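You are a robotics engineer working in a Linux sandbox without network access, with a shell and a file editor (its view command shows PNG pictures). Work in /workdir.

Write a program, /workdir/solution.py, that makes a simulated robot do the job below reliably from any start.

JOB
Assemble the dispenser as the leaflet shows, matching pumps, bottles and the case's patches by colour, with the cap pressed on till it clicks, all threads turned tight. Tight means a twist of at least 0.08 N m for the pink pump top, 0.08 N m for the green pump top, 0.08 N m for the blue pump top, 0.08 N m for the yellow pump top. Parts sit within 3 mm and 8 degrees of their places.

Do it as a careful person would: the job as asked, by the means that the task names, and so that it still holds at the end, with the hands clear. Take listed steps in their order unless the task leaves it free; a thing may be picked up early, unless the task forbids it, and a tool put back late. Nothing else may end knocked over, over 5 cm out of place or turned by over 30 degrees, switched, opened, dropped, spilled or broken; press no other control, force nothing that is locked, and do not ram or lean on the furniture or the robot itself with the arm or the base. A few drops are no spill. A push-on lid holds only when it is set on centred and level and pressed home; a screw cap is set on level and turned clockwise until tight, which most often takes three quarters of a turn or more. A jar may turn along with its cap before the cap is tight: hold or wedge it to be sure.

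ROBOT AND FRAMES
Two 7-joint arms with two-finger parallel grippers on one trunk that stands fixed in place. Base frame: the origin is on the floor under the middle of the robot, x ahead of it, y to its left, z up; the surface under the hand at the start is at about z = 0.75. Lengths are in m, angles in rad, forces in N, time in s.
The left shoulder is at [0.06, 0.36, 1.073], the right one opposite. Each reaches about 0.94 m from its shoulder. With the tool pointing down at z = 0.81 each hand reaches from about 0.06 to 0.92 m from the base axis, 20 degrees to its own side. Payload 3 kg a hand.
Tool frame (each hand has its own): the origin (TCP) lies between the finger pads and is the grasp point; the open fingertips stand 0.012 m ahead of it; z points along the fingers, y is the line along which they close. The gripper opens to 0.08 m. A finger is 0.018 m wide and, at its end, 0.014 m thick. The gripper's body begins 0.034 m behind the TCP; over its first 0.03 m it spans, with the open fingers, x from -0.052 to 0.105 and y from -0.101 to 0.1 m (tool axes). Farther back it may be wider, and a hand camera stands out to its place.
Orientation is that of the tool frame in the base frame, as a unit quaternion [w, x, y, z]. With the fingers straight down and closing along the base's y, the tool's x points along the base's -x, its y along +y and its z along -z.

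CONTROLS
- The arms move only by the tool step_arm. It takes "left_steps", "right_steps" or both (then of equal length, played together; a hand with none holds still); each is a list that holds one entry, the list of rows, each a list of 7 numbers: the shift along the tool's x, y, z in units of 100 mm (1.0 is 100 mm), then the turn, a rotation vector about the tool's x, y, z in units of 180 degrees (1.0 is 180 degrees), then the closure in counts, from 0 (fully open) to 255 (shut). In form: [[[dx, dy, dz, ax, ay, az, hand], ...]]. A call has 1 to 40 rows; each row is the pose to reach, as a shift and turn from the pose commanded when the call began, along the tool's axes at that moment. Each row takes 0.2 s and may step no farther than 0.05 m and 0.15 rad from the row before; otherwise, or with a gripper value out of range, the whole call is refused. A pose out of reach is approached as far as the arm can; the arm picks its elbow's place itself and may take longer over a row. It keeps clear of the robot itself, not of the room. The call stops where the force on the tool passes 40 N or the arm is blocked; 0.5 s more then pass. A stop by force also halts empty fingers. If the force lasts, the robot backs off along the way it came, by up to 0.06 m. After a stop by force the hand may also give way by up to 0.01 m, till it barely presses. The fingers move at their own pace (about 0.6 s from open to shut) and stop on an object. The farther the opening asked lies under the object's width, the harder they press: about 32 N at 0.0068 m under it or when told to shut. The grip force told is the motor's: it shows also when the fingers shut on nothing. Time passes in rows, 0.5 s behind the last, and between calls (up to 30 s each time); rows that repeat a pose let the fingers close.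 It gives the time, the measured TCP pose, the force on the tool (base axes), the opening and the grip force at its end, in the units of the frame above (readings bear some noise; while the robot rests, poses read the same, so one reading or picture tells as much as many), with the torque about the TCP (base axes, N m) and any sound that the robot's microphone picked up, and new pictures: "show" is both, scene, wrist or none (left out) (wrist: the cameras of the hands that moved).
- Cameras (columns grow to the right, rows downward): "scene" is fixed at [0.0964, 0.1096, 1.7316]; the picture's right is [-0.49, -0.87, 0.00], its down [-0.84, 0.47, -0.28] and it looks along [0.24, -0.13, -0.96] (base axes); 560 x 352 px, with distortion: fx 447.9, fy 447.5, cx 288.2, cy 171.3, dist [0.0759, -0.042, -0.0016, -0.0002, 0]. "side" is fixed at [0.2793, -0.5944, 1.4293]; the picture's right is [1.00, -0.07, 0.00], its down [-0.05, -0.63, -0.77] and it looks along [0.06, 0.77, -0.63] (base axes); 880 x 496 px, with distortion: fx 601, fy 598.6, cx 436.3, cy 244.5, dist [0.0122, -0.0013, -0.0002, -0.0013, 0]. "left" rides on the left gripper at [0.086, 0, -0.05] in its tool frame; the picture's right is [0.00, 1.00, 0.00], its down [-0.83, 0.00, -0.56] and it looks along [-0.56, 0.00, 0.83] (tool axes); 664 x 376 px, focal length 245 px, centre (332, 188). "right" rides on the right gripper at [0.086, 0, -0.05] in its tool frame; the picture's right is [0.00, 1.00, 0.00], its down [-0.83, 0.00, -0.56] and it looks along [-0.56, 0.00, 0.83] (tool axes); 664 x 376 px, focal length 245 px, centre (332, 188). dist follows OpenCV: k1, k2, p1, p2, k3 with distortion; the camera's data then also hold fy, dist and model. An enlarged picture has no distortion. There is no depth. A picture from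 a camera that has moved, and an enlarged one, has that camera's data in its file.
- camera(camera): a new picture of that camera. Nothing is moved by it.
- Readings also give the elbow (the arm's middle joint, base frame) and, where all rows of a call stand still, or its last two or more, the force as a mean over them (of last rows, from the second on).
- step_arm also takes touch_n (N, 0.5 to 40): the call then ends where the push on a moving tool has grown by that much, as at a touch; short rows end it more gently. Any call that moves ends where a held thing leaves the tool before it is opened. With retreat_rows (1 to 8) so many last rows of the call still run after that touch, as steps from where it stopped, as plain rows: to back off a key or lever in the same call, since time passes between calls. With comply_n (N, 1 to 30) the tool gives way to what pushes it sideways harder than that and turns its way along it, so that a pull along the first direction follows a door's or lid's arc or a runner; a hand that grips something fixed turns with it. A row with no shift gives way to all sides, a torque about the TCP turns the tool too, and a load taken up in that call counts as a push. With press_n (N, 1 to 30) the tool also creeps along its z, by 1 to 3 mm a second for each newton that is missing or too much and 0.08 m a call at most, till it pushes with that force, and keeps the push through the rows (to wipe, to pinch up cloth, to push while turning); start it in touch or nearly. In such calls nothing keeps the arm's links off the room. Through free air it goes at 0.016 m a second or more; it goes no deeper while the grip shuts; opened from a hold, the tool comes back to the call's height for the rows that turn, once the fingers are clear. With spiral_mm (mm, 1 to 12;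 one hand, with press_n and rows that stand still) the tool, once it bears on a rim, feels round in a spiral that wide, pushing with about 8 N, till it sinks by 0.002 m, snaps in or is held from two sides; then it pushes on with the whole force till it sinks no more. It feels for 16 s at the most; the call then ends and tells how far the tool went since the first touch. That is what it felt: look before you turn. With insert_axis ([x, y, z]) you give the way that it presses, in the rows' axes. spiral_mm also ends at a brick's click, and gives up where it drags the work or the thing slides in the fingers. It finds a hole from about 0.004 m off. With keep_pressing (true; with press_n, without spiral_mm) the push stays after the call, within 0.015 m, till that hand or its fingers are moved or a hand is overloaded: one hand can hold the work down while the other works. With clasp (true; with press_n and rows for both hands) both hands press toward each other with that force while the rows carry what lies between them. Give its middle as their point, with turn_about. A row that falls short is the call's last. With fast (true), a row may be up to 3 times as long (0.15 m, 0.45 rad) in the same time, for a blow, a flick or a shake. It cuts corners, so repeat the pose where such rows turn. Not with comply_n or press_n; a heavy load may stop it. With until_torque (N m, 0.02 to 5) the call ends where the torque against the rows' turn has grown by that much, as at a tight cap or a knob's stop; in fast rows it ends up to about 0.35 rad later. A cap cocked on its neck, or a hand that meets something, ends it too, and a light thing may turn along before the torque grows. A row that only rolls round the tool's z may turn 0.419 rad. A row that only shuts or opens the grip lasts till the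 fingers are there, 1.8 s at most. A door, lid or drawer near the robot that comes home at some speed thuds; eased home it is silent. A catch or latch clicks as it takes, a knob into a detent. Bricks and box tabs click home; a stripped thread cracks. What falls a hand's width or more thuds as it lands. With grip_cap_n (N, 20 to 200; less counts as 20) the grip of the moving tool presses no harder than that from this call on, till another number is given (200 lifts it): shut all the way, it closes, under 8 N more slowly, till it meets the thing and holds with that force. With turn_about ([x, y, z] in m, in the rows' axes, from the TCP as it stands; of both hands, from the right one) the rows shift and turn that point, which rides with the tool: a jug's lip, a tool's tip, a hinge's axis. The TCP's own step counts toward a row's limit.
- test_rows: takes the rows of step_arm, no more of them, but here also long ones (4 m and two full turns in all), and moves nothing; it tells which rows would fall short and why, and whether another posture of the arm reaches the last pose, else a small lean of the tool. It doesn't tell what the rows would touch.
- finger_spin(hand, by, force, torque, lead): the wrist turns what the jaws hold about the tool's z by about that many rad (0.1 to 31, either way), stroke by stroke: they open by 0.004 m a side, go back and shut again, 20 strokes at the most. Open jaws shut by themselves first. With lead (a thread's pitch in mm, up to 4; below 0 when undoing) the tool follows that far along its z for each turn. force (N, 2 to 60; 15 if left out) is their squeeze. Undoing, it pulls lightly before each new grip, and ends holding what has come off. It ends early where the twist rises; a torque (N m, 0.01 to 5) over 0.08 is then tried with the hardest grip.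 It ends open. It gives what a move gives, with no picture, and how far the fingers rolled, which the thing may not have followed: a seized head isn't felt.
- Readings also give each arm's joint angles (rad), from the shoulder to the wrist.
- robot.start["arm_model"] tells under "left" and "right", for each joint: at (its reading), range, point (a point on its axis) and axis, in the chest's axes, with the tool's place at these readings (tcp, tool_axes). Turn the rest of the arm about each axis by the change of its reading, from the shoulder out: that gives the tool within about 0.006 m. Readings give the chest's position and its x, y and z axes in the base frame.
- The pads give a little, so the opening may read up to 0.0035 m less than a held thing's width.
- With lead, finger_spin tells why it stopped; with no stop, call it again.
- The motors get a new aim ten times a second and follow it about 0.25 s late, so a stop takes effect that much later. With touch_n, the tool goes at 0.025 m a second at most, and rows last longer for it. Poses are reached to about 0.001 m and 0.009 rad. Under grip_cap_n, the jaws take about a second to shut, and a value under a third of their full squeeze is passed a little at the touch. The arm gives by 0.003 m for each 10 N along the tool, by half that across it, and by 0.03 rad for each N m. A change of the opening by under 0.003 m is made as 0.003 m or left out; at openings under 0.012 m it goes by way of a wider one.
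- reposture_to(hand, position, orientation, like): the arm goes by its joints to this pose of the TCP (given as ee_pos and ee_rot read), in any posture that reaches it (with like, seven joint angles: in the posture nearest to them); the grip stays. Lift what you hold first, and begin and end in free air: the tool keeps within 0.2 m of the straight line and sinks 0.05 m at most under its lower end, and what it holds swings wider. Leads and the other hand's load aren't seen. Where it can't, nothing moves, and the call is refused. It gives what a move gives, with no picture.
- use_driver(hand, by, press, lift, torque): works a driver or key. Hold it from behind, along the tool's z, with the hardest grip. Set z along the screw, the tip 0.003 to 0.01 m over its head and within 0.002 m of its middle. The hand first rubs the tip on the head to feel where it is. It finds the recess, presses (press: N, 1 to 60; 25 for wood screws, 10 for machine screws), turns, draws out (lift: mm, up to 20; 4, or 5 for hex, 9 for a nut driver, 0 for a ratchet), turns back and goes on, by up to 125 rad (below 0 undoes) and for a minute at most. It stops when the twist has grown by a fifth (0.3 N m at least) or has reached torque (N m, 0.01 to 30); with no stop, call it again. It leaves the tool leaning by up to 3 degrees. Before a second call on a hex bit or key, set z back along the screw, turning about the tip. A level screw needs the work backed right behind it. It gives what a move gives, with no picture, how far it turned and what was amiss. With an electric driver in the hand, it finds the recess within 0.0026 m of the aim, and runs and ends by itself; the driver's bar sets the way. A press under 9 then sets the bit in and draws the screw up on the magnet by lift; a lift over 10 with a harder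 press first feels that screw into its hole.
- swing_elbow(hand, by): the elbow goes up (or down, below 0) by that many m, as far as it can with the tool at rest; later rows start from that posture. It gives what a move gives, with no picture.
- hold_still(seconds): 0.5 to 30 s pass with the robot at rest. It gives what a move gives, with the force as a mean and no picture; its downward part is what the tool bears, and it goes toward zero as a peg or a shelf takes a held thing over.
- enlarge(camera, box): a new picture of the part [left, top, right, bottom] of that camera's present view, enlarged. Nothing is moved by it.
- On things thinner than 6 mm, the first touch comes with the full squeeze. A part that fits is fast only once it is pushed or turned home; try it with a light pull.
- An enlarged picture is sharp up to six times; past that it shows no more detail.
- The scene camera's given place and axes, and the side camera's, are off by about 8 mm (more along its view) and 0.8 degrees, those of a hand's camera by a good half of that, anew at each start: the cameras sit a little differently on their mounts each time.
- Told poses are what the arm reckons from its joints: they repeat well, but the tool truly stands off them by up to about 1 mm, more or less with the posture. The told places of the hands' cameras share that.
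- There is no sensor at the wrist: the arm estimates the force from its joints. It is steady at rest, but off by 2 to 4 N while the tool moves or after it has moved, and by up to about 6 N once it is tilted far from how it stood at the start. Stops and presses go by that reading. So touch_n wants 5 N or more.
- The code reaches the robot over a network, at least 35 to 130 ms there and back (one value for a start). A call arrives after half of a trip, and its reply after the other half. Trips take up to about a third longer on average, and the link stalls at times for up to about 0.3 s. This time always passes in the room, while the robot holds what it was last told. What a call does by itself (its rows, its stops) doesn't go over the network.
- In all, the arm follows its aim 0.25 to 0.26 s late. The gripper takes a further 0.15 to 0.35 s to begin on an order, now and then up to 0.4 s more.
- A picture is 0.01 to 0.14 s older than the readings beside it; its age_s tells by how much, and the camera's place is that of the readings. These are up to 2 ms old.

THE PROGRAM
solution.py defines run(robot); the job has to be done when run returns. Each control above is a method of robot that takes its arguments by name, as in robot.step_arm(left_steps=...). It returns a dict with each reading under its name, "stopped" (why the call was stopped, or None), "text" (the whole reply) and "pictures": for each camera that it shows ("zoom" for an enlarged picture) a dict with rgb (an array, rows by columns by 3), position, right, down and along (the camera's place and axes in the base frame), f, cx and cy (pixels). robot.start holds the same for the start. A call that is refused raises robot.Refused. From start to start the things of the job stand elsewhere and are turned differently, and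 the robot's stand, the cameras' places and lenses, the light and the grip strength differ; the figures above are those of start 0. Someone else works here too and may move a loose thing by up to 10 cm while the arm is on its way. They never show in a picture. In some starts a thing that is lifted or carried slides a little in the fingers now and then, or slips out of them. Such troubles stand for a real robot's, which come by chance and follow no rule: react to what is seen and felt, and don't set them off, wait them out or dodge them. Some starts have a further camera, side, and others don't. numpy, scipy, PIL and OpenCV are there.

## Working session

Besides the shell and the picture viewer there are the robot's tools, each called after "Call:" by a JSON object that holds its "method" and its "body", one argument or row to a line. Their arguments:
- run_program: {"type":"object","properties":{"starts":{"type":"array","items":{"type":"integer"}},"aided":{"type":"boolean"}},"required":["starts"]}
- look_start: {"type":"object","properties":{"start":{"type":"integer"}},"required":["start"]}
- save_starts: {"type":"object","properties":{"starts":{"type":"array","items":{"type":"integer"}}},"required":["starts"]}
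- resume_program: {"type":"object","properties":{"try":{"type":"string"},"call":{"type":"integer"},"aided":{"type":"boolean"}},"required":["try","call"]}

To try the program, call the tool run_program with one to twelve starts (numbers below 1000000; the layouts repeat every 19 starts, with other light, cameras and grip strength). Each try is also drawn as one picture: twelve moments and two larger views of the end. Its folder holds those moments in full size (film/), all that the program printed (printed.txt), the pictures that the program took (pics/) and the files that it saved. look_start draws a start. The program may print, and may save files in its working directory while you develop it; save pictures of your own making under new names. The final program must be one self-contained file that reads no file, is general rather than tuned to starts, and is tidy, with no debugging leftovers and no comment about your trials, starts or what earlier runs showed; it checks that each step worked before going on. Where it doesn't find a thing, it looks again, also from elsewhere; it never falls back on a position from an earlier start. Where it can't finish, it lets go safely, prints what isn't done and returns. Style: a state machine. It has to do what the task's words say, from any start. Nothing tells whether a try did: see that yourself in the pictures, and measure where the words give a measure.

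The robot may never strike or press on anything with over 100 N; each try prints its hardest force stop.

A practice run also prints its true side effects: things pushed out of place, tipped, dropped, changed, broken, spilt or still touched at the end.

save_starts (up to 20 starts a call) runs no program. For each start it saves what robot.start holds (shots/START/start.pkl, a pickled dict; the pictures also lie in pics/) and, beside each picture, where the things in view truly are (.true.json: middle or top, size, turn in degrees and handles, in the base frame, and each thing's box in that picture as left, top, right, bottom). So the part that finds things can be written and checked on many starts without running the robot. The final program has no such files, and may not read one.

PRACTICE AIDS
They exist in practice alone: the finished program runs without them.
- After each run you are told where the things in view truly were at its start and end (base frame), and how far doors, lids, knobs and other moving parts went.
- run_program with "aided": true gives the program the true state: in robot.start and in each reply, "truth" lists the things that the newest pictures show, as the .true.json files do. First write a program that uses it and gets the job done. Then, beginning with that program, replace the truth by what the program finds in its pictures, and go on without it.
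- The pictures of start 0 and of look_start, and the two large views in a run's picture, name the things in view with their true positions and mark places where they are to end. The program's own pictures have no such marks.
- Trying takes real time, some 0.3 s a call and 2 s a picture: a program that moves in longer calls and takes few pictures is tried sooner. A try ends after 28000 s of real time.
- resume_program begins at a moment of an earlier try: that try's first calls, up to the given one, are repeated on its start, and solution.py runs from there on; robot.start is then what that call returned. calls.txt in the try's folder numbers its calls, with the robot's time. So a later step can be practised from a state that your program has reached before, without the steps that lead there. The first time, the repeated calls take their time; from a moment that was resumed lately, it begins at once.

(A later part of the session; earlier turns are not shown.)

```bash
cd /workdir; cat dev/s2.py
```

```text
# ------------------------------------------------------------------------------ vision

CAMERA = Pose([0.0862, 0, -0.0507], Rotation.from_matrix(np.array(
    [[0, 1, 0], [-0.8267, 0, -0.5626], [-0.5626, 0, 0.8267]]).T).as_matrix())
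PICTURE_SIZE = np.array([664, 376])
FOCAL = 245.2


class Lens:
    """What is learnt about a hand camera: how it sits on its mount, and its colour cast."""

    def __init__(self):
        self.error = Pose()
        self.cast = None
        self.calibrated = False


class View:
    """One picture of a hand camera."""

    def __init__(self, picture, lens, opening):
        self.rgb, self.focal, self.lens = picture["rgb"], picture["f"], lens
        self.centre = np.array([picture["cx"], picture["cy"]]) - 0.5
        self.size = np.array(self.rgb.shape[1::-1])
        axes = np.c_[picture["right"], picture["down"], picture["along"]]
        self.told = Pose(picture["position"], Rotation.from_matrix(axes).as_matrix())
        self.tool = self.told @ CAMERA.inverse()
        self.blockers = [self.tool.apply(corners) for corners in finger_blocks(opening)]
        self.maps = {}
        logs = np.log(cv2.GaussianBlur(self.rgb.astype(np.float32), (0, 0), 0.7) + 4)
        light = logs.mean(axis=2)
        if lens.cast is None:
            tint = logs - light[..., None]
            greys = (light > np.percentile(light, 55)) & (np.abs(tint).max(axis=2) < 0.2)
            lens.cast = np.median(tint[greys], axis=0) if greys.any() else np.zeros(3, np.float32)
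        red, green, blue = np.moveaxis(logs - lens.cast, 2, 0)
        self.maps["plain"] = np.dstack([light, (red - green) * 0.707, (red + green - 2 * blue) * 0.408])

    @property
    def camera(self):
        return self.told @ self.lens.error

    def project(self, points):
        camera = self.camera
        local = (points - camera.pos) @ camera.rot
        return local[..., :2] / np.maximum(local[..., 2:], MM) * self.focal + self.centre

    def rays(self, pixels):
        flat = (pixels - self.centre) / self.focal
        return np.concatenate([flat, np.ones_like(flat[..., :1])], axis=-1) @ self.camera.rot.T

    def map(self, material):
        """How much each pixel looks like the material, from 0 to 1."""
        if material not in self.maps:
            self.maps[material] = self.make_map(material).astype(np.float32)
        return self.maps[material]

    def make_map(self, material):
        light, reddish, yellowish = np.moveaxis(self.maps["plain"], 2, 0)
        hue, strength = np.arctan2(yellowish, reddish), np.hypot(reddish, yellowish)

        def near(degrees, width):
            return ramp(np.abs(wrap(hue - degrees * DEG)) / DEG, width + 12, width)

        if material == "light":
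            return light
        if material == "open":
            return self.without(np.ones_like(light), self.blockers)
        if material == "yellow":
            return ramp(yellowish - 2.6 * reddish, 0.08, 0.36) * near(85, 18)
        if material == "wood":
            bright = ramp(light - np.percentile(light, 70), -1.3, -0.9)
            return ramp(strength, 0.1, 0.32) * near(66, 10) * bright * (1 - self.map("yellow"))
        if material == "pink":
            return ramp(strength, 0.06, 0.24) * near(3, 22) * ramp(strength, 0.95, 0.7)
        if material == "green":
            return ramp(strength, 0.07, 0.24) * near(160, 25)
        return ramp(strength, 0.06, 0.26) * near(243, 25)

    def blocked(self, point_sets):
        """The same view, less what lies within the outlines of these convex point sets."""
        view = copy.copy(self)
        view.maps = dict(self.maps, open=self.without(self.map("open"), point_sets))
        return view

    def without(self, image, point_sets):
        """The image with the outlines of these convex point sets blanked, and a little more."""
        image = image.copy()
        for points in point_sets:
            hull = cv2.convexHull(self.project(points).round().astype(np.int32))
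            margin = 1.5 * MM * self.focal / np.linalg.norm(points[0] - self.told.pos)
            cv2.fillConvexPoly(image, hull, 0)
            cv2.polylines(image, [hull], True, 0, int(2 * margin) + 1)
        return image

    def read(self, image, pixels):
        """The image's values at these pixels; 0 outside of the picture."""
        column = np.clip(pixels[..., 0] + 0.5, -1, self.size[0]).astype(int)
        row = np.clip(pixels[..., 1] + 0.5, -1, self.size[1]).astype(int)
        inside = (pixels.min(axis=-1) >= 0) & (column < self.size[0]) & (row < self.size[1])
        return image[row * inside, column * inside] * inside


def matched_features(views):
    """Rows of two view numbers and one feature's ray in each of those cameras' axes."""
    sift = cv2.SIFT_create(1500, contrastThreshold=0.02, enable_precise_upscale=True)
    features = []
    for view in views:
        keys, codes = sift.detectAndCompute(cv2.cvtColor(view.rgb, cv2.COLOR_RGB2GRAY), None)
        features.append(([(np.array(key.pt) - view.centre) / view.focal for key in keys], codes))
    rows = []
    for i, j in itertools.combinations(range(len(views)), 2):
        (first, first_codes), (second, second_codes) = features[i], features[j]
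        if np.linalg.norm(views[i].told.pos - views[j].told.pos) < 0.02 or min(len(first), len(second)) < 2:
            continue
        for best, other in cv2.BFMatcher().knnMatch(first_codes, second_codes, k=2):
            if best.distance < 0.75 * other.distance:
                rows.append((i, j, *first[best.queryIdx], 1, *second[best.trainIdx], 1))
    return np.array(rows).reshape(-1, 8)


def calibrate(lens, views):
    """Find how the camera sits on its mount, so that matched features' rays meet.

    Returns the points where they meet."""
    rows = matched_features(views)
    first, second = rows[:, :2].T.astype(int)
    told_pos, told_rot = np.array([v.told.pos for v in views]), np.array([v.told.rot for v in views])
    focals = np.array([view.focal for view in views])

    def rays(error):
        pos, rot = told_pos + told_rot @ error[:3], told_rot @ turn(error[3:])
        return (pos, rot, np.einsum("nij,nj->ni", rot[first], rows[:, 2:5]),
                np.einsum("nij,nj->ni", rot[second], rows[:, 5:8]))

    def misses(error):
        pos, rot, a, b = rays(error)
        base = pos[second] - pos[first]
        across_a, across_b = np.cross(base, a), np.cross(base, b)
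        in_b = np.einsum("nij,ni->nj", rot[second], across_a)[:, :2] / focals[second, None]
        in_a = np.einsum("nij,ni->nj", rot[first], across_b)[:, :2] / focals[first, None]
        return (across_a * b).sum(axis=1) / np.sqrt((in_a ** 2).sum(axis=1) + (in_b ** 2).sum(axis=1))

    if len(rows) < 100:
        return np.zeros((0, 3))
    error = np.zeros(6)
    for scale in (4, 1, 0.3):
        error = least_squares(misses, error, loss="cauchy", f_scale=scale, x_scale=MM).x
    good = np.abs(misses(error)) < 1
    if good.sum() >= 100:
        lens.error, lens.calibrated = Pose(error[:3], turn(error[3:])), True
    pos, _, a, b = rays(error)
    across = np.cross(a, b)
    depth = (np.cross(pos[second] - pos[first], b) * across).sum(axis=1) / (across ** 2).sum(axis=1)
    good &= (depth > 0.05) & (np.linalg.norm(across, axis=1) > 0.15)
    return (pos[first] + a * depth[:, None])[good]


def spot_scores(shape, places, rotations, views, maps):
    """How well the shape's spots match the pictures' colours at each of these poses, up to 1."""
    gained, possible = np.zeros((2, len(places)))
    for view, view_maps in zip(views, maps):
        for material, weight, points, normal in shape.spots:
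            world = places[:, None] + points @ rotations.swapaxes(1, 2)
            pixels = view.project(world)
            seen = view.read(view.map("open"), pixels)
            if normal is not None:
                facing = (unit(view.camera.pos - world[:, 0]) * (rotations @ normal)).sum(axis=1)
                seen = seen * np.clip(facing, 0, 0.5)[:, None] * 2
            gained += weight * (view.read(view_maps[material], pixels) * seen).sum(axis=1)
            possible += max(weight, 0) * seen.sum(axis=1)
    return gained / np.maximum(possible, 0.4 * possible.max() + 1e-9)


def distinct(scores, middles, axes, distance, count):
    """The numbers of the best scores, leaving out those that are much the same as a better one."""
    best = []
    for index in np.argsort(-scores)[:3000]:
        near = np.linalg.norm(middles[best] - middles[index], axis=1) < distance
        if not (near & (axes[best] @ axes[index] > 0.5)).any():
            best.append(index)
        if len(best) == count:
            break
    return best


def search(shape, rests, views, allowed, explained=(), count=3):
    """The likeliest poses of a shape anywhere in the views, with their scores.

    rests: the ways in which it may rest, as (height, orientation).  The pixels of the
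    things already explained don't count."""
    rng = np.random.default_rng(0)
    solids = [piece for thing in explained for piece in thing.pieces]
    materials = sorted({spot[0] for spot in shape.spots})
    maps = [{m: view.without(view.map(m), solids) for m in materials} for view in views]
    heights, turns = np.array([rest[0] for rest in rests]), np.array([rest[1] for rest in rests])
    anchors = [(spot[0], spot[2].mean(axis=0)) for spot in shape.spots if spot[1] > 0]
    places, kinds = [np.zeros((0, 3))], [np.zeros(0, int)]
    for (view, view_maps), (material, anchor) in itertools.product(zip(views, maps), anchors):
        pixels = np.argwhere(view_maps[material] > 0.6)[:, ::-1]
        if len(pixels):
            draws = min(20 * len(pixels), 16000 // (len(views) * len(anchors)))
            rays, kind = view.rays(rng.choice(pixels, draws)), rng.integers(len(rests), size=draws)
            offsets = turns[kind] @ anchor
            depth = (heights[kind] + offsets[:, 2] - view.camera.pos[2]) / np.minimum(rays[:, 2], -0.05)
            places.append(view.camera.pos + rays * depth[:, None] - offsets)
            kinds.append(kind)
    places, kinds = np.vstack(places), np.concatenate(kinds)
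    places[:, 2], rotations = heights[kinds], turns[kinds]
    for spread in (1, 0.5, 0.25, None):
        middles = places + rotations @ shape.middle
        keep = allowed(middles)
        places, rotations, middles = places[keep], rotations[keep], middles[keep]
        if not len(places):
            return []
        scores = spot_scores(shape, places, rotations, views, maps)
        best = distinct(scores, middles, rotations[:, :, 2], 0.4 * shape.radius, 12 if spread else count)
        if spread is None:
            return [(scores[i], Pose(places[i], rotations[i])) for i in best]
        noise = rng.normal(size=(len(best), 80, 3)) * spread
        noise[:, 0] = 0
        noise, best = noise.reshape(-1, 3), np.repeat(best, 80)
        rotations = turn(noise[:, 2:] * Z * 8 * DEG) @ rotations[best]
        places = middles[best] + noise * [1, 1, 0] * 0.1 * shape.radius - rotations @ shape.middle


def outline_scores(shape, places, rotations, views, explained):
    """How well a box's edges match edges in the pictures at each of these poses."""
    half, height = shape.points[:, 0].max(), shape.points[:, 2].max()
    one_side = [([half, along * half, z], Y) for along, z in
                ((-0.6, height), (0, height), (0.6, height), (-0.4, 0), (0.4, 0))]
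    one_side += [([0.96 * half, 0.96 * half, share * height], Z) for share in (0.3, 0.7)]
    points, tangents = np.vstack([np.array(one_side) @ turn(Z * k * 90 * DEG) for k in range(4)]).swapaxes(0, 1)
    solids = [piece for thing in explained for piece in thing.pieces]
    gained, possible = np.zeros((2, len(places)))
    for view in views:
        plain = cv2.GaussianBlur(view.map("plain"), (0, 0), 0.8)
        right, down = (cv2.Sobel(plain, -1, *order) / 2 for order in ((1, 0), (0, 1)))
        slopes = [np.linalg.norm(right * np.sin(a) - down * np.cos(a), axis=2) for a in np.arange(8) * np.pi / 8]
        slack = np.ones([2 * int(3 * MM * view.focal / (view.told.pos[2] - TABLE)) + 1] * 2)
        edges = [ramp(cv2.GaussianBlur(slopes[k] - 1.5 * slopes[k - 4], (0, 0), 1.2), 0, 0.05) for k in range(8)]
        edges = np.array([cv2.dilate(view.without(edge, solids), slack) for edge in edges])
        for chunk in np.array_split(np.arange(len(places)), len(places) // 4000 + 1):
            world = places[chunk, None] + points @ rotations[chunk].swapaxes(1, 2)
            pixels = view.project(world)
            along = view.project(world + tangents * MM @ rotations[chunk].swapaxes(1, 2)) - pixels
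            kind = np.rint(np.arctan2(along[..., 1], along[..., 0]) * 8 / np.pi).astype(int) % 8
            column, row = np.moveaxis(np.clip(pixels + 0.5, 0, view.size - 1).astype(int), 2, 0)
            seen = view.read(view.map("open"), pixels)
            gained[chunk] += (edges[kind, row, column] * seen).sum(axis=1)
            possible[chunk] += seen.sum(axis=1)
    return gained / np.maximum(possible, 0.5 * possible.max() + 1e-9)


def along_loop(points, eye, spacing):
    """Points along a closed line, evenly spaced as the eye sees it, and its direction at each."""
    sides = np.roll(points, -1, axis=0) - points
    lengths = np.linalg.norm(np.cross(sides, unit(points + sides / 2 - eye)), axis=1)
    ends = np.cumsum(lengths)
    walked = np.arange(spacing / 2, ends[-1], spacing)
    side = np.searchsorted(ends, walked)
    shares = 1 - (ends[side] - walked) / lengths[side]
    return points[side] + sides[side] * shares[:, None], unit(sides[side])


def visible_edges(shape, pose, view, others):
    """For each material: points on the shape's edges that show in the view, and the
    directions in the picture in which the material ends there."""
    eye = pose.inverse().apply(view.camera.pos)
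    loops = []
    for solid in shape.solids:
        if solid.material:
            pixels = view.project(pose.apply(solid.points)).astype(np.float32)
            loops.append((solid, solid.points[cv2.convexHull(pixels, returnPoints=False)[:, 0]], 1))
    loops += [(mark, mark.points, mark.sign) for mark in shape.marks
              if unit(eye - mark.points[0]) @ mark.normal > 0.2]
    spacing = np.clip(shape.radius / 35, 1.5 * MM, 4 * MM)
    edges = {}
    for owner, loop, sign in loops:
        points, directions = along_loop(loop, eye, spacing)
        keep = np.ones(len(points), bool)
        if isinstance(owner, Solid) and owner.material in COLOURS:
            keep &= ~owner.glares(eye, points, directions)
        for solid in shape.solids:
            if solid is not owner:
                merges = isinstance(owner, Solid) and solid.material == owner.material
                keep &= ~solid.hides(eye, points, 9 if merges else 0.995)
        area = cv2.contourArea(view.project(pose.apply(loop)).astype(np.float32), True)
        edges.setdefault(owner.material, []).append(
            np.c_[points, directions * sign * np.sign(area)][keep])
    for material, rows in edges.items():
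        rows = np.vstack(rows)
        points = pose.apply(rows[:, :3])
        pixels = view.project(points)
        keep = (view.read(view.map("open"), pixels) > 0) & ((pixels > 4) & (pixels < view.size - 5)).all(axis=1)
        for thing in others:
            local = thing.pose.inverse()
            for solid in thing.shape.solids:
                keep &= ~solid.hides(local.apply(view.camera.pos), local.apply(points), 0.99)
        if keep.any():
            tangents = unit(view.project(points + rows[:, 3:] @ pose.rot.T * 0.1 * MM) - pixels)[keep]
            yield material, points[keep], pixels[keep], np.c_[tangents[:, 1], -tangents[:, 0]]


PROFILE = np.arange(-23, 24)


def edge_peaks(view, material, pixels, normals, steps):
    """Along each normal: how strong an edge there is at each step, and exactly where."""
    line = pixels[:, None] + normals[:, None] * (steps[:, None] * PROFILE)[..., None]
    lines = [(line + aside * normals[:, None, ::-1] * [1, -1]).astype(np.float32)
             for aside in (-2.4, -0.8, 0.8, 2.4)]

    def fall(name, gap):
        values = np.mean([cv2.remap(view.map(name), line, None, cv2.INTER_LINEAR,
                                    borderMode=cv2.BORDER_REPLICATE) for line in lines], axis=0)
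        return values[:, :-2 * gap] - values[:, 2 * gap:]

    contrast = fall("light", 2) if material == "light" else np.linalg.norm(fall("plain", 2), axis=2)
    before, here, after = contrast[:, :-2], contrast[:, 1:-1], contrast[:, 2:]
    if material == "plain":
        strength = ramp(here, 0.02, 0.12)
    elif material == "light":
        strength = ramp(here, 0.03, 0.25)
    else:
        strength = ramp(fall(material, 3), 0.05, 0.4)
    offset = np.clip((before - after) / (2 * (before - 2 * here + after) - 1e-9), -0.5, 0.5)
    return strength * ((here >= before) & (here > after)), PROFILE[3:-3] + offset


def fit(shape, guess, views, spread, others=(), pivot=None, axes=None):
    """Move a shape from the guessed pose till its edges lie on those in the views.

    spread: how far the guess may be off, in mm and degrees, along and about the axes
    through the pivot.  Returns the pose and the share of its edges that were found."""
    rng = np.random.default_rng(0)
    spread = np.array(spread, float) * ([MM] * 3 + [DEG] * 3)
    pivot = guess.pos if pivot is None else pivot
    axes = np.eye(3) if axes is None else axes

    def posed(change):
        shift, rotation = (change * spread).reshape(2, 3) @ axes.T
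        return guess.turned(rotation, pivot).shifted(shift)

    reach = max(spread[:3].max(), spread[3:].max() * shape.radius, 2 * MM)
    change, quality = np.zeros(6), 0.0
    for stage, blur in enumerate(np.geomspace(reach / 2.5, 0.5 * MM, 4)):
        pose, pieces = posed(change), []
        nudges = [posed(change + 1e-3 * one) @ pose.inverse() for one in np.eye(6)]
        for view in views:
            for material, points, pixels, normals in visible_edges(shape, pose, view, others):
                scale = view.focal / ((points - view.camera.pos) @ view.camera.axis)
                steps = np.maximum(0.7, blur * scale / 2)
                slopes = np.stack([((view.project(nudge.apply(points)) - pixels) * normals).sum(axis=1)
                                   for nudge in nudges], axis=1) * 1e3 / steps[:, None]
                trust = steps ** 2 / (0.6 ** 2 + (0.25 * MM * scale) ** 2) / 10
                pieces.append((slopes, trust, *edge_peaks(view, material, pixels, normals, steps)))
        if sum(len(piece[1]) for piece in pieces) < 15:
            return guess, 0.0
        slopes, trust, strength, where = (np.concatenate(column) for column in zip(*pieces))
        step = np.zeros(6)
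        if stage < 2:
            table = (strength[:, None] * np.exp(-(PROFILE[:, None] - where[:, None]) ** 2 / 8)).max(axis=2)
            trials = np.vstack([np.zeros(6), rng.normal(size=(1500, 6)) * (1.2, 0.45)[stage]])
            some = rng.permutation(len(slopes))[:500]
            lands = np.clip(np.rint(trials @ slopes[some].T), PROFILE[0], PROFILE[-1]).astype(int)
            scores = table[some, lands - PROFILE[0]].mean(axis=1) - 0.004 * ((change + trials) ** 2).sum(axis=1)
            step = trials[scores.argmax()]
        for _ in range(6):
            pull = strength * np.exp(-(where - (slopes @ step)[:, None]) ** 2 / 8)
            target = (pull * where).sum(axis=1) / (pull.sum(axis=1) + 1e-9)
            weighted = slopes.T * (pull.max(axis=1) * trust)
            step = np.linalg.solve(weighted @ slopes + np.eye(6), weighted @ target - change)
        change, quality = change + step, pull.max(axis=1).mean()
    return posed(change), quality
```

```bash
cd /workdir; grep -n "green" runs/018_start27/trace.txt | head -3 >/dev/null; awk '/^\[20[0-9] /{f=1} f' runs/018_start27/trace.txt | grep -v -E "^     (rack|case|cap|yellow|blue|pink|green pump|board)|settle miss" | cut -c1-200 | head -110; cat dev/moves.py; cat dev/tail.py
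```

```text
[200 t=403 r=816] approach: move the green bottle
    grasp [-0.0064  0.      0.066 ] yaw 99 lean 41 w 0.023
    measure green bottle q 0.98 moved [-0.6  0.9  0. ] [0.478  0.3426 0.7614] y99 t90.0 ERR [-0.3 -0.5 -0.6] yaw -1 tilt 90
    measure green bottle q 0.98 moved [-0. -0.  0.] [0.4779 0.3426 0.7614] y99 t90.0 ERR [-0.3 -0.5 -0.6] yaw -1 tilt 90
[206 t=413 r=823] grip: move the green bottle
    feel False left [ 0.1  0.  -0.3] [-1.6, -0.2, 1.3]
[209 t=417 r=826] carry: move the green bottle
    goal [0.4878 0.2922 0.762 ] yaw -97 lean 49 w 0.0229
    load q 0.85 0.85 in hand [45.8 -0.2 48. ] [0.4779 0.3426 0.7813] y99 t90.1 ERR [-0.2 -0.5  0.3] yaw 0 tilt 90
[214 t=430 r=843] insert: move the green bottle
    load q 0.72 0.79 in hand [45.2 -0.2 48.5] [0.486  0.2904 0.8076] y-97 t0.6 ERR [-0.7 -0.2 -0.9] yaw -0 tilt 0
    measure board q 0.52 moved [-1.7  1.4  0. ] [0.4363 0.2183 0.75  ] y-7 t0.0 ERR [-0.7  0.3  0. ] yaw 1 tilt 0
    feel False left [-0.1 -0.2  0.3] [-0.6, -1.5, 1.5]
    load q 0.69 0.78 in hand [45.7 -0.3 48.2] [0.4855 0.2938 0.7806] y-97 t0.5 ERR [-0.2 -0.5  0.1] yaw -0 tilt 0
    measure board q 0.35 moved [-0.6 -1.3  0. ] [0.4358 0.217  0.75  ] y-8 t0.0 ERR [-1.2 -1.   0. ] yaw 0 tilt 0
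Setback (move the green bottle): the board is not where it was
[219 t=434 r=850] recover: move the green bottle
[220 t=438 r=855] survey: move the green bottle
      HEARD thud call 224
Setback (move the green bottle): the left arm was stopped: stopped in row 7 (left hand): the held thing left the tool; the commanded pose is now the measured one
[224 t=446 r=865] recover: move the green bottle
[226 t=448 r=867] survey: move the green bottle
     green bottle [0.3175 0.0953 0.7614] y-61 t90.0 ERR [-0.3 -0.7 -0.6] yaw -0 tilt 90
[244 t=463 r=895] decide: move the green bottle
[245 t=463 r=900] approach: move the green bottle
    grasp [-0.0032  0.      0.066 ] yaw -61 lean 0 w 0.023
    measure green bottle q 0.99 moved [-0.5  0.   0. ] [0.317  0.0954 0.7614] y-61 t90.0 ERR [-0.6 -0.6 -0.6] yaw -0 tilt 90
    measure green bottle q 0.97 moved [ 0.1 -0.2  0. ] [0.317  0.0952 0.7614] y-61 t90.0 ERR [-0.6 -0.8 -0.6] yaw -0 tilt 90
[251 t=482 r=906] grip: move the green bottle
    feel False left [-0.2 -0.7 -0.1] [0.6, 0.3, 1.9]
[254 t=486 r=909] carry: move the green bottle
    goal [0.4623 0.5376 0.7614] yaw -0 lean 0 w 0.0229
    load q 0.14 0.55 in hand [64.2  0.2 25.9] [0.3183 0.0942 0.759 ] y-62 t78.6 ERR [-0.9 -0.2  3.8] yaw 0 tilt 87
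Setback (move the green bottle): the left arm was stopped: stopped in row 19 (left hand): the held thing left the tool; the commanded pose is now the measured one
[257 t=491 r=915] recover: move the green bottle
[259 t=495 r=917] survey: move the green bottle
     green bottle [0.5056 0.5515 0.7614] y-53 t90.0 ERR [-0.3 -0.8 -0.6] yaw -6 tilt 90
[277 t=510 r=944] decide: move the green bottle
[278 t=510 r=950] approach: move the green bottle
    grasp [-0.0032  0.      0.025 ] yaw -53 lean 0 w 0.023
    measure green bottle q 0.94 moved [-0.8  0.7  0. ] [0.5048 0.5522 0.7614] y-52 t90.0 ERR [-1.  -0.  -0.6] yaw -5 tilt 90
    measure green bottle q 0.91 moved [-0.2 -0.   0. ] [0.5046 0.5521 0.7614] y-52 t90.0 ERR [-1.1 -0.  -0.6] yaw -5 tilt 90
[284 t=527 r=956] grip: move the green bottle
    feel False left [-0.3 -0.  -0.2] [0.1, 0.4, 1.9]
[287 t=531 r=958] carry: move the green bottle
    goal [0.4023 0.4775 0.7614] yaw 0 lean 0 w 0.0229
    load q 0.23 0.43 in hand [24.9 -0.1  3.1] [0.5048 0.5523 0.7815] y-52 t90.0 ERR [ 0.1 -0.8 14.5] yaw 3 tilt 100
[291 t=537 r=965] insert: move the green bottle
    load q 0.22 0.39 in hand [24.9 -0.   3.1] [0.4023 0.4776 0.7808] y0 t89.9 ERR [ 0.8 -0.3 14.8] yaw 3 tilt 99
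    feel True left [ 0.3  0.6 22.9] [-1.0, 0.3, 1.2]
    feel True left [ 0.3  0.9 21.5] [-1.0, 0.1, 0.0]
Setback (move the green bottle): the green bottle does not go into its place
[296 t=542 r=970] recover: move the green bottle
[297 t=546 r=974] survey: move the green bottle
     green bottle [0.4291 0.4999 1.1535] y-77 t83.2 ERR [-1.   0.9 16.8] yaw 0 tilt 95
[309 t=556 r=993] decide: move the green bottle
[310 t=556 r=997] carry: move the green bottle
    goal [0.4325 0.5374 0.7614] yaw 0 lean 0 w 0.0225
    load q 0.23 0.26 in hand [24.8 -0.1  3.1] [0.4288 0.5004 1.1738] y-77 t83.1 ERR [-0.6  1.3 17.1] yaw -0 tilt 95
[314 t=566 r=1006] insert: move the green bottle
    load q 0.24 0.28 in hand [24.8 -0.   3.1] [0.4318 0.5382 0.7822] y0 t89.5 ERR [ 0.3 -0.7 16.6] yaw 0 tilt 99
    feel True left [-0.9 -0.4 21.6] [-1.4, 0.6, -1.8]
    feel True left [-0.7 -1.2 20. ] [-0.8, 1.5, 0.2]
Setback (move the green bottle): the green bottle does not go into its place
[321 t=573 r=1015] recover: move the green bottle
Setback (move the green bottle): the left arm was stopped: stopped in row 12 (left hand): the held thing left the tool; the commanded pose is now the measured one
[322 t=576 r=1019] recover: move the green bottle
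[324 t=578 r=1020] survey: move the green bottle
     green bottle [0.3857 0.5666 0.7614] y137 t90.0 ERR [ 1.2 -2.  -0.6] yaw -0 tilt 90
[339 t=591 r=1046] decide: move the green bottle
[340 t=591 r=1051] approach: move the green bottle
    grasp [-0.0032  0.      0.025 ] yaw 137 lean 0 w 0.023
    measure green bottle q 1.00 moved [-0.6  1.2  0. ] [0.3851 0.5678 0.7614] y137 t90.0 ERR [ 0.5 -0.9 -0.6] yaw 0 tilt 90
    measure green bottle q 0.97 moved [-0.   0.1  0. ] [0.3851 0.5678 0.7614] y137 t90.0 ERR [ 0.4 -0.9 -0.6] yaw 0 tilt 90
[347 t=612 r=1061] grip: move the green bottle
    feel False left [ 0.5 -0.7  0.1] [0.6, -0.5, 0.1]
[350 t=616 r=1064] carry: move the green bottle
    goal [0.4322 0.4476 0.7614] yaw -0 lean 0 w 0.0229
    load q 0.88 0.89 in hand [24.3 -0.3  3.5] [0.3852 0.5682 0.7817] y137 t89.8 ERR [ 0.5 -0.5 -0.2] yaw 0 tilt 90
[354 t=625 r=1075] insert: move the green bottle
    load q 0.54 0.56 in hand [24.4 -0.3  3.5] [0.4312 0.4463 0.7817] y-0 t90.2 ERR [-1.3 -0.8 -0.4] yaw -0 tilt 90
    feel True left [ 0.5 -0.8  3.8] [-0.6, 0.0, -0.4]
[357 t=628 r=1080] release: move the green bottle
[359 t=631 r=1082] check: move the green bottle
    measure green bottle q 0.91 moved [ 1.  -0.2  0. ] [0.4333 0.4474 0.7614] y0 t90.0 ERR [-0.2 -0.5 -0.6] yaw 0 tilt 90
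[360 t=631 r=1083] decide: move the green bottle
[361 t=631 r=1083] approach: move the green bottle
    grasp [-0.0062  0.      0.066 ] yaw 0 lean 50 w 0.023
    measure green bottle q 0.98 moved [-0.2 -0.5  0. ] [0.4331 0.4469 0.7614] y0 t90.0 ERR [-0.4 -1.  -0.6] yaw 0 tilt 90
    measure green bottle q 0.98 moved [-0.  0.  0.] [0.433  0.447  0.7614] y0 t90.0 ERR [-0.5 -1.  -0.6] yaw 0 tilt 90
[367 t=638 r=1088] grip: move the green bottle
    feel False left [ 0.3  0.3 -0.1] [-0.6, -1.1, 1.6]
[370 t=642 r=1091] carry: move the green bottle
    goal [0.4727 0.1854 0.762 ] yaw -98 lean 40 w 0.0229
    load q 0.89 0.89 in hand [38.4 -0.4 54.6] [0.4326 0.4462 0.7817] y0 t90.3 ERR [-0.9 -0.7  0.5] yaw 0 tilt 90
[374 t=652 r=1105] insert: move the green bottle
    load q 0.7 0.74 in hand [37.5 -0.3 55.2] [0.4727 0.1838 0.8079] y-98 t0.4 ERR [-0.3 -0.9 -0.6] yaw 0 tilt 0
    measure board q 0.64 moved [0.5 1.2 0. ] [0.4372 0.2188 0.75  ] y-8 t0.0 ERR [0.2 0.8 0. ] yaw -0 tilt 0
    feel False left [-0.1 -0.   0. ] [-0.5, -2.1, 1.8]
    load q 0.68 0.82 in hand [33.8 -0.1 57.2] [0.4725 0.1824 0.7809] y-98 t1.9 ERR [-0.4 -3.1  0.4] yaw 1 tilt 0
    measure board q 0.61 moved [-0.9 -0.5  0. ] [0.4363 0.2183 0.75  ] y-8 t0.0 ERR [-0.7  0.3  0. ] yaw -0 tilt 0
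    feel True left [ 0.8 -0.1 18. ] [-0.7, -0.3, 0.4]
    feel True left [ 0.5 -0.1 18. ] [0.1, -1.3, 0.6]
    load q 0.79 0.79 in hand [34.  -0.1 57.1] [0.4719 0.1864 0.8064] y-98 t0.3 ERR [-0.3 -3.8  0.9] yaw 1 tilt 2
    measure board q 0.63 moved [0.7 0.2 0. ] [0.437  0.2185 0.75  ] y-8 t0.0 ERR [0.  0.5 0. ] yaw -0 tilt 0
    feel False left [-0.1  0.3  0.6] [-0.2, -0.9, 0.8]
    load q 0.79 0.79 in hand [34.  -0.1 57.1] [0.4725 0.1861 0.7804] y-98 t0.4 ERR [-0.3 -3.7 -0.1] yaw 1 tilt 2
    measure board q 0.61 moved [-0.6 -0.3  0. ] [0.4364 0.2181 0.75  ] y-8 t0.0 ERR [-0.6  0.1  0. ] yaw 0 tilt 0
    feel True left [ 0.8 -0.2 17.8] [-0.9, -0.6, 2.4]
    feel True left [ 0.4 -0.1 17.8] [-1.0, -0.6, 2.8]
"""list jumps of things in the truth of an aided run while the gripper is not holding them"""
import sys; sys.path.insert(0,'/workdir/dev')
from replay import *
for run in sys.argv[1:]:
    L=entries(run); last={}; out=[]
    for i,(n,k,e) in enumerate(L):
        if isinstance(e,str): continue
        for t in e.get('truth') or []:
            nm=t['name']; c=np.array(t['centre'])
            if nm in last:
                d=np.linalg.norm(c-last[nm][1])
                near=min(np.linalg.norm(np.array(x[a+'_ee_pos'])-cc) if x[a+'_grip_width']<0.06 and x[a+'_gripper_force']>5 else 9 for j,cc in ((i,c),last[nm]) for x in [[q[2] for q in L[:j+1] if not isinstance(q[2],str) and 'left_ee_pos' in q[2]][-1]] for a in('left','right'))
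                if d>0.006 and near>0.065: out.append('%s %d-%d %s'%(nm.replace('travel ','').replace('dispenser ',''),last[nm][0],i,((c-last[nm][1])*1000).round().astype(int)))
            last[nm]=(i,c)
    print(run,'; '.join(out))
    from scipy.spatial.transform import Rotation
    prev={}; out=[]
    for i,(n,k,e) in enumerate(L):
        if isinstance(e,str) or 'left_ee_pos' not in e or n!='step_arm': continue
        for a in('left','right'):
            if e[a+'_gripper_force']<5 or e[a+'_grip_width']<0.005:
                if prev.get(a) and e[a+'_gripper_force']>5: out.append('LOST %d'%i)
                prev[a]=None; continue
            w,x,y,z=e[a+'_ee_rot']; R=Rotation.from_quat([x,y,z,w]).as_matrix(); p=np.array(e[a+'_ee_pos'])
            cur={t['name']:(np.array(t['centre'])-p)@R for t in e.get('truth') or []}
            if not prev.get(a):
                c=[nm for nm in cur if ('pump top' in nm or 'travel' in nm or nm=='dispenser cap')]
                if not c: continue
                nm=min(c,key=lambda nm:np.linalg.norm(cur[nm])+0.5*abs(cur[nm][1])*4); prev[a]=(nm,cur[nm]); continue
            nm,old=prev[a]
            if nm in cur:
                if np.linalg.norm(cur[nm]-old)>0.0022: out.append('%s %d %s'%(nm.replace('travel ','').replace('dispenser ',''),i,((cur[nm]-old)*1000).round().astype(int)))
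                prev[a]=(nm,cur[nm])
    print('   slides:','; '.join(out))


# ======================= DEV TAIL (not part of the final program) =======================
import pickle, time, os
np.set_printoptions(precision=4, suppress=True, linewidth=200)
class _Rec:
    def __init__(s, robot):
        s._r = robot; s.Refused = robot.Refused; s.start = robot.start; s.truth = {}; s.n = 0; s.t = 0
        s.live = getattr(robot, 'replay', False) is not True; s.note('start', {}, robot.start)
    def dump(s, x):
        if s.live:
            with open('log.pkl', 'ab') as f: pickle.dump(x, f)
    def note(s, name, kw, r):
        for t in r.get('truth') or []: s.truth[t['name']] = t
        s.t = r.get('time_s', s.t); s.last = r
        if r.get('heard') and s.n: print('      HEARD', r['heard'], 'call', s.n)
        e = dict(r); e['pictures'] = {k: {a: b for a, b in v.items() if a != 'rgb'} for k, v in r.get('pictures', {}).items()}
        s.dump((name, kw, e))
    def __getattr__(s, name):
        def call(**kw):
            s.n += 1
            if s.live and time.time() - _D['t0'] > 2600: raise SystemError('WATCHDOG')
            try: r = getattr(s._r, name)(**kw)
            except s.Refused as x:
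                s.dump((name, kw, str(x))); raise
            s.note(name, kw, r); return r
        return call
_D = {}
def _err(thing, pose):
    rec = _D['rec']; n = thing.name
    key = {'board': 'bottle board', 'rack': 'pump rack', 'case': 'dispenser case', 'cap': 'dispenser cap'}.get(n) or n.replace('bottle', 'travel bottle').replace('pump', 'pump top')
    t = rec.truth.get(key)
    if pose is None: return 'none'
    s = '%s y%.0f t%.1f' % (pose.pos.round(4), pose.yaw / DEG, pose.tilt / DEG)
    if t is None: return s
    dz = {'bottle': 0.0445, 'pump': -0.0185, 'case': 0.03, 'cap': 0.0345, 'board': 0.013, 'rack': 0.044}[n.split()[-1]]
    e = (pose.apply(Z * dz) - t['centre']) / MM
    per = 360 if n.split()[-1] in ('pump', 'case', 'board', 'rack') else 90
    return s + ' ERR %s yaw %.0f tilt %s' % (e.round(1), wrap(pose.yaw / DEG - t['yaw'] - 90, per), t.get('tilt'))
def _wrap(cls, name, after):
    f = getattr(cls, name)
    @functools.wraps(f)
    def g(*a, **k):
        r = f(*a, **k); after(r, *a, **k); return r
    setattr(cls, name, g)
def _state(name):
    f = getattr(Job, name)
    def g(job):
        rec = _D['rec']
        print('[%d t=%.0f r=%.0f] %s: %s' % (rec.n, rec.t, time.time() - _D['t0'], name, job.step), flush=True)
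        if name in ('approach',) or (name == 'carry' and job.thing.held):
            g_ = job.grasp; a = job.arm
            if name == 'approach': p = job.grasp_pose(0); print('    grasp', g_.tool.pos, 'yaw %.0f lean %.0f w %.3f' % (a.yaw(p) / DEG, 180 - p.tilt / DEG, g_.width))
            else: p = job.tool_at(0); print('    goal', job.goal.pose.pos, 'yaw %.0f lean %.0f w %.4f' % (a.yaw(p) / DEG, 180 - p.tilt / DEG, a.opening))
        r = f(job)
        if name == 'survey':
            for t in job.table.all_things(): print('    ', t.name, _err(t, t.pose))
        return r
    setattr(Job, name, g)
for _n in ('prepare survey decide unwind change_arms approach drag grip carry insert press release check screw recover put_back let_go give_up finish').split():
    if hasattr(Job, _n): _state(_n)
_fit = fit
def fit(shape, guess, views, spread, others=(), pivot=None, axes=None):
    r = _fit(shape, guess, views, spread, others, pivot, axes); _D['q'] = r[1]
    _D['qq'] = _D.get('qq', [])[-1:] + [round(r[1], 2)]
    if 'hook' in _D: _D['hook'](shape, guess, views, spread, others, r, pivot, axes)
    return r
def _m(r, table, thing, guess, views, *a, **k):
    if len(views) <= 3: print('    measure', thing.name, 'q %.2f' % r[1], 'moved', ((r[0].pos - guess.pos) / MM).round(1), _err(thing, r[0]))
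_wrap(Table, 'measure', _m)
_wrap(Job, 'sight_load', lambda r, job, *a: print('    load q', *_D['qq'], 'in hand', (job.thing.place.pos / MM).round(1), _err(job.thing, job.thing.pose)))
_wrap(Arm, 'settle', lambda r, arm, target, *a: print('    settle miss', ((arm.pose.pos - target.pos) / MM).round(1)))
_wrap(Arm, 'feel', lambda r, arm, target, *a, **k: print('    feel', bool(r), 'left', ((arm.pose.pos - target.pos) / MM).round(1), arm.reading[arm.name + '_wrist_force']))
_wrap(Arm, 'reaches', lambda r, *a: r or print('    not reachable', str(_D['rec'].last.get(a[0].name + ' hand would fall short'))[:200]))
_wrap(Arm, 'call', lambda r, arm, control, **k: control == 'finger_spin' and print('    spin', r['stopped'], r.get('fingers rolled'), r.get('strokes'), arm.pose.pos))
_run = run
_print = print; _brief = []
def print(*a, **k):
    line = ' '.join(map(str, a))
    if not _D['rec'].live: return _print(line)
    with open('trace.txt', 'a') as f: f.write(line + '\n')
    if not line.startswith(('[', '  ')) or 'HEARD' in line: _print('[%d]' % _D['rec'].n, line[:150])
def run(robot):
    _D['t0'] = time.time(); _D['rec'] = _Rec(robot)
    _run(_D['rec'])
    if _D['rec'].live:
        print('END calls %d t=%.0f r=%.0f' % (_D['rec'].n, _D['rec'].t, time.time() - _D['t0']))
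```

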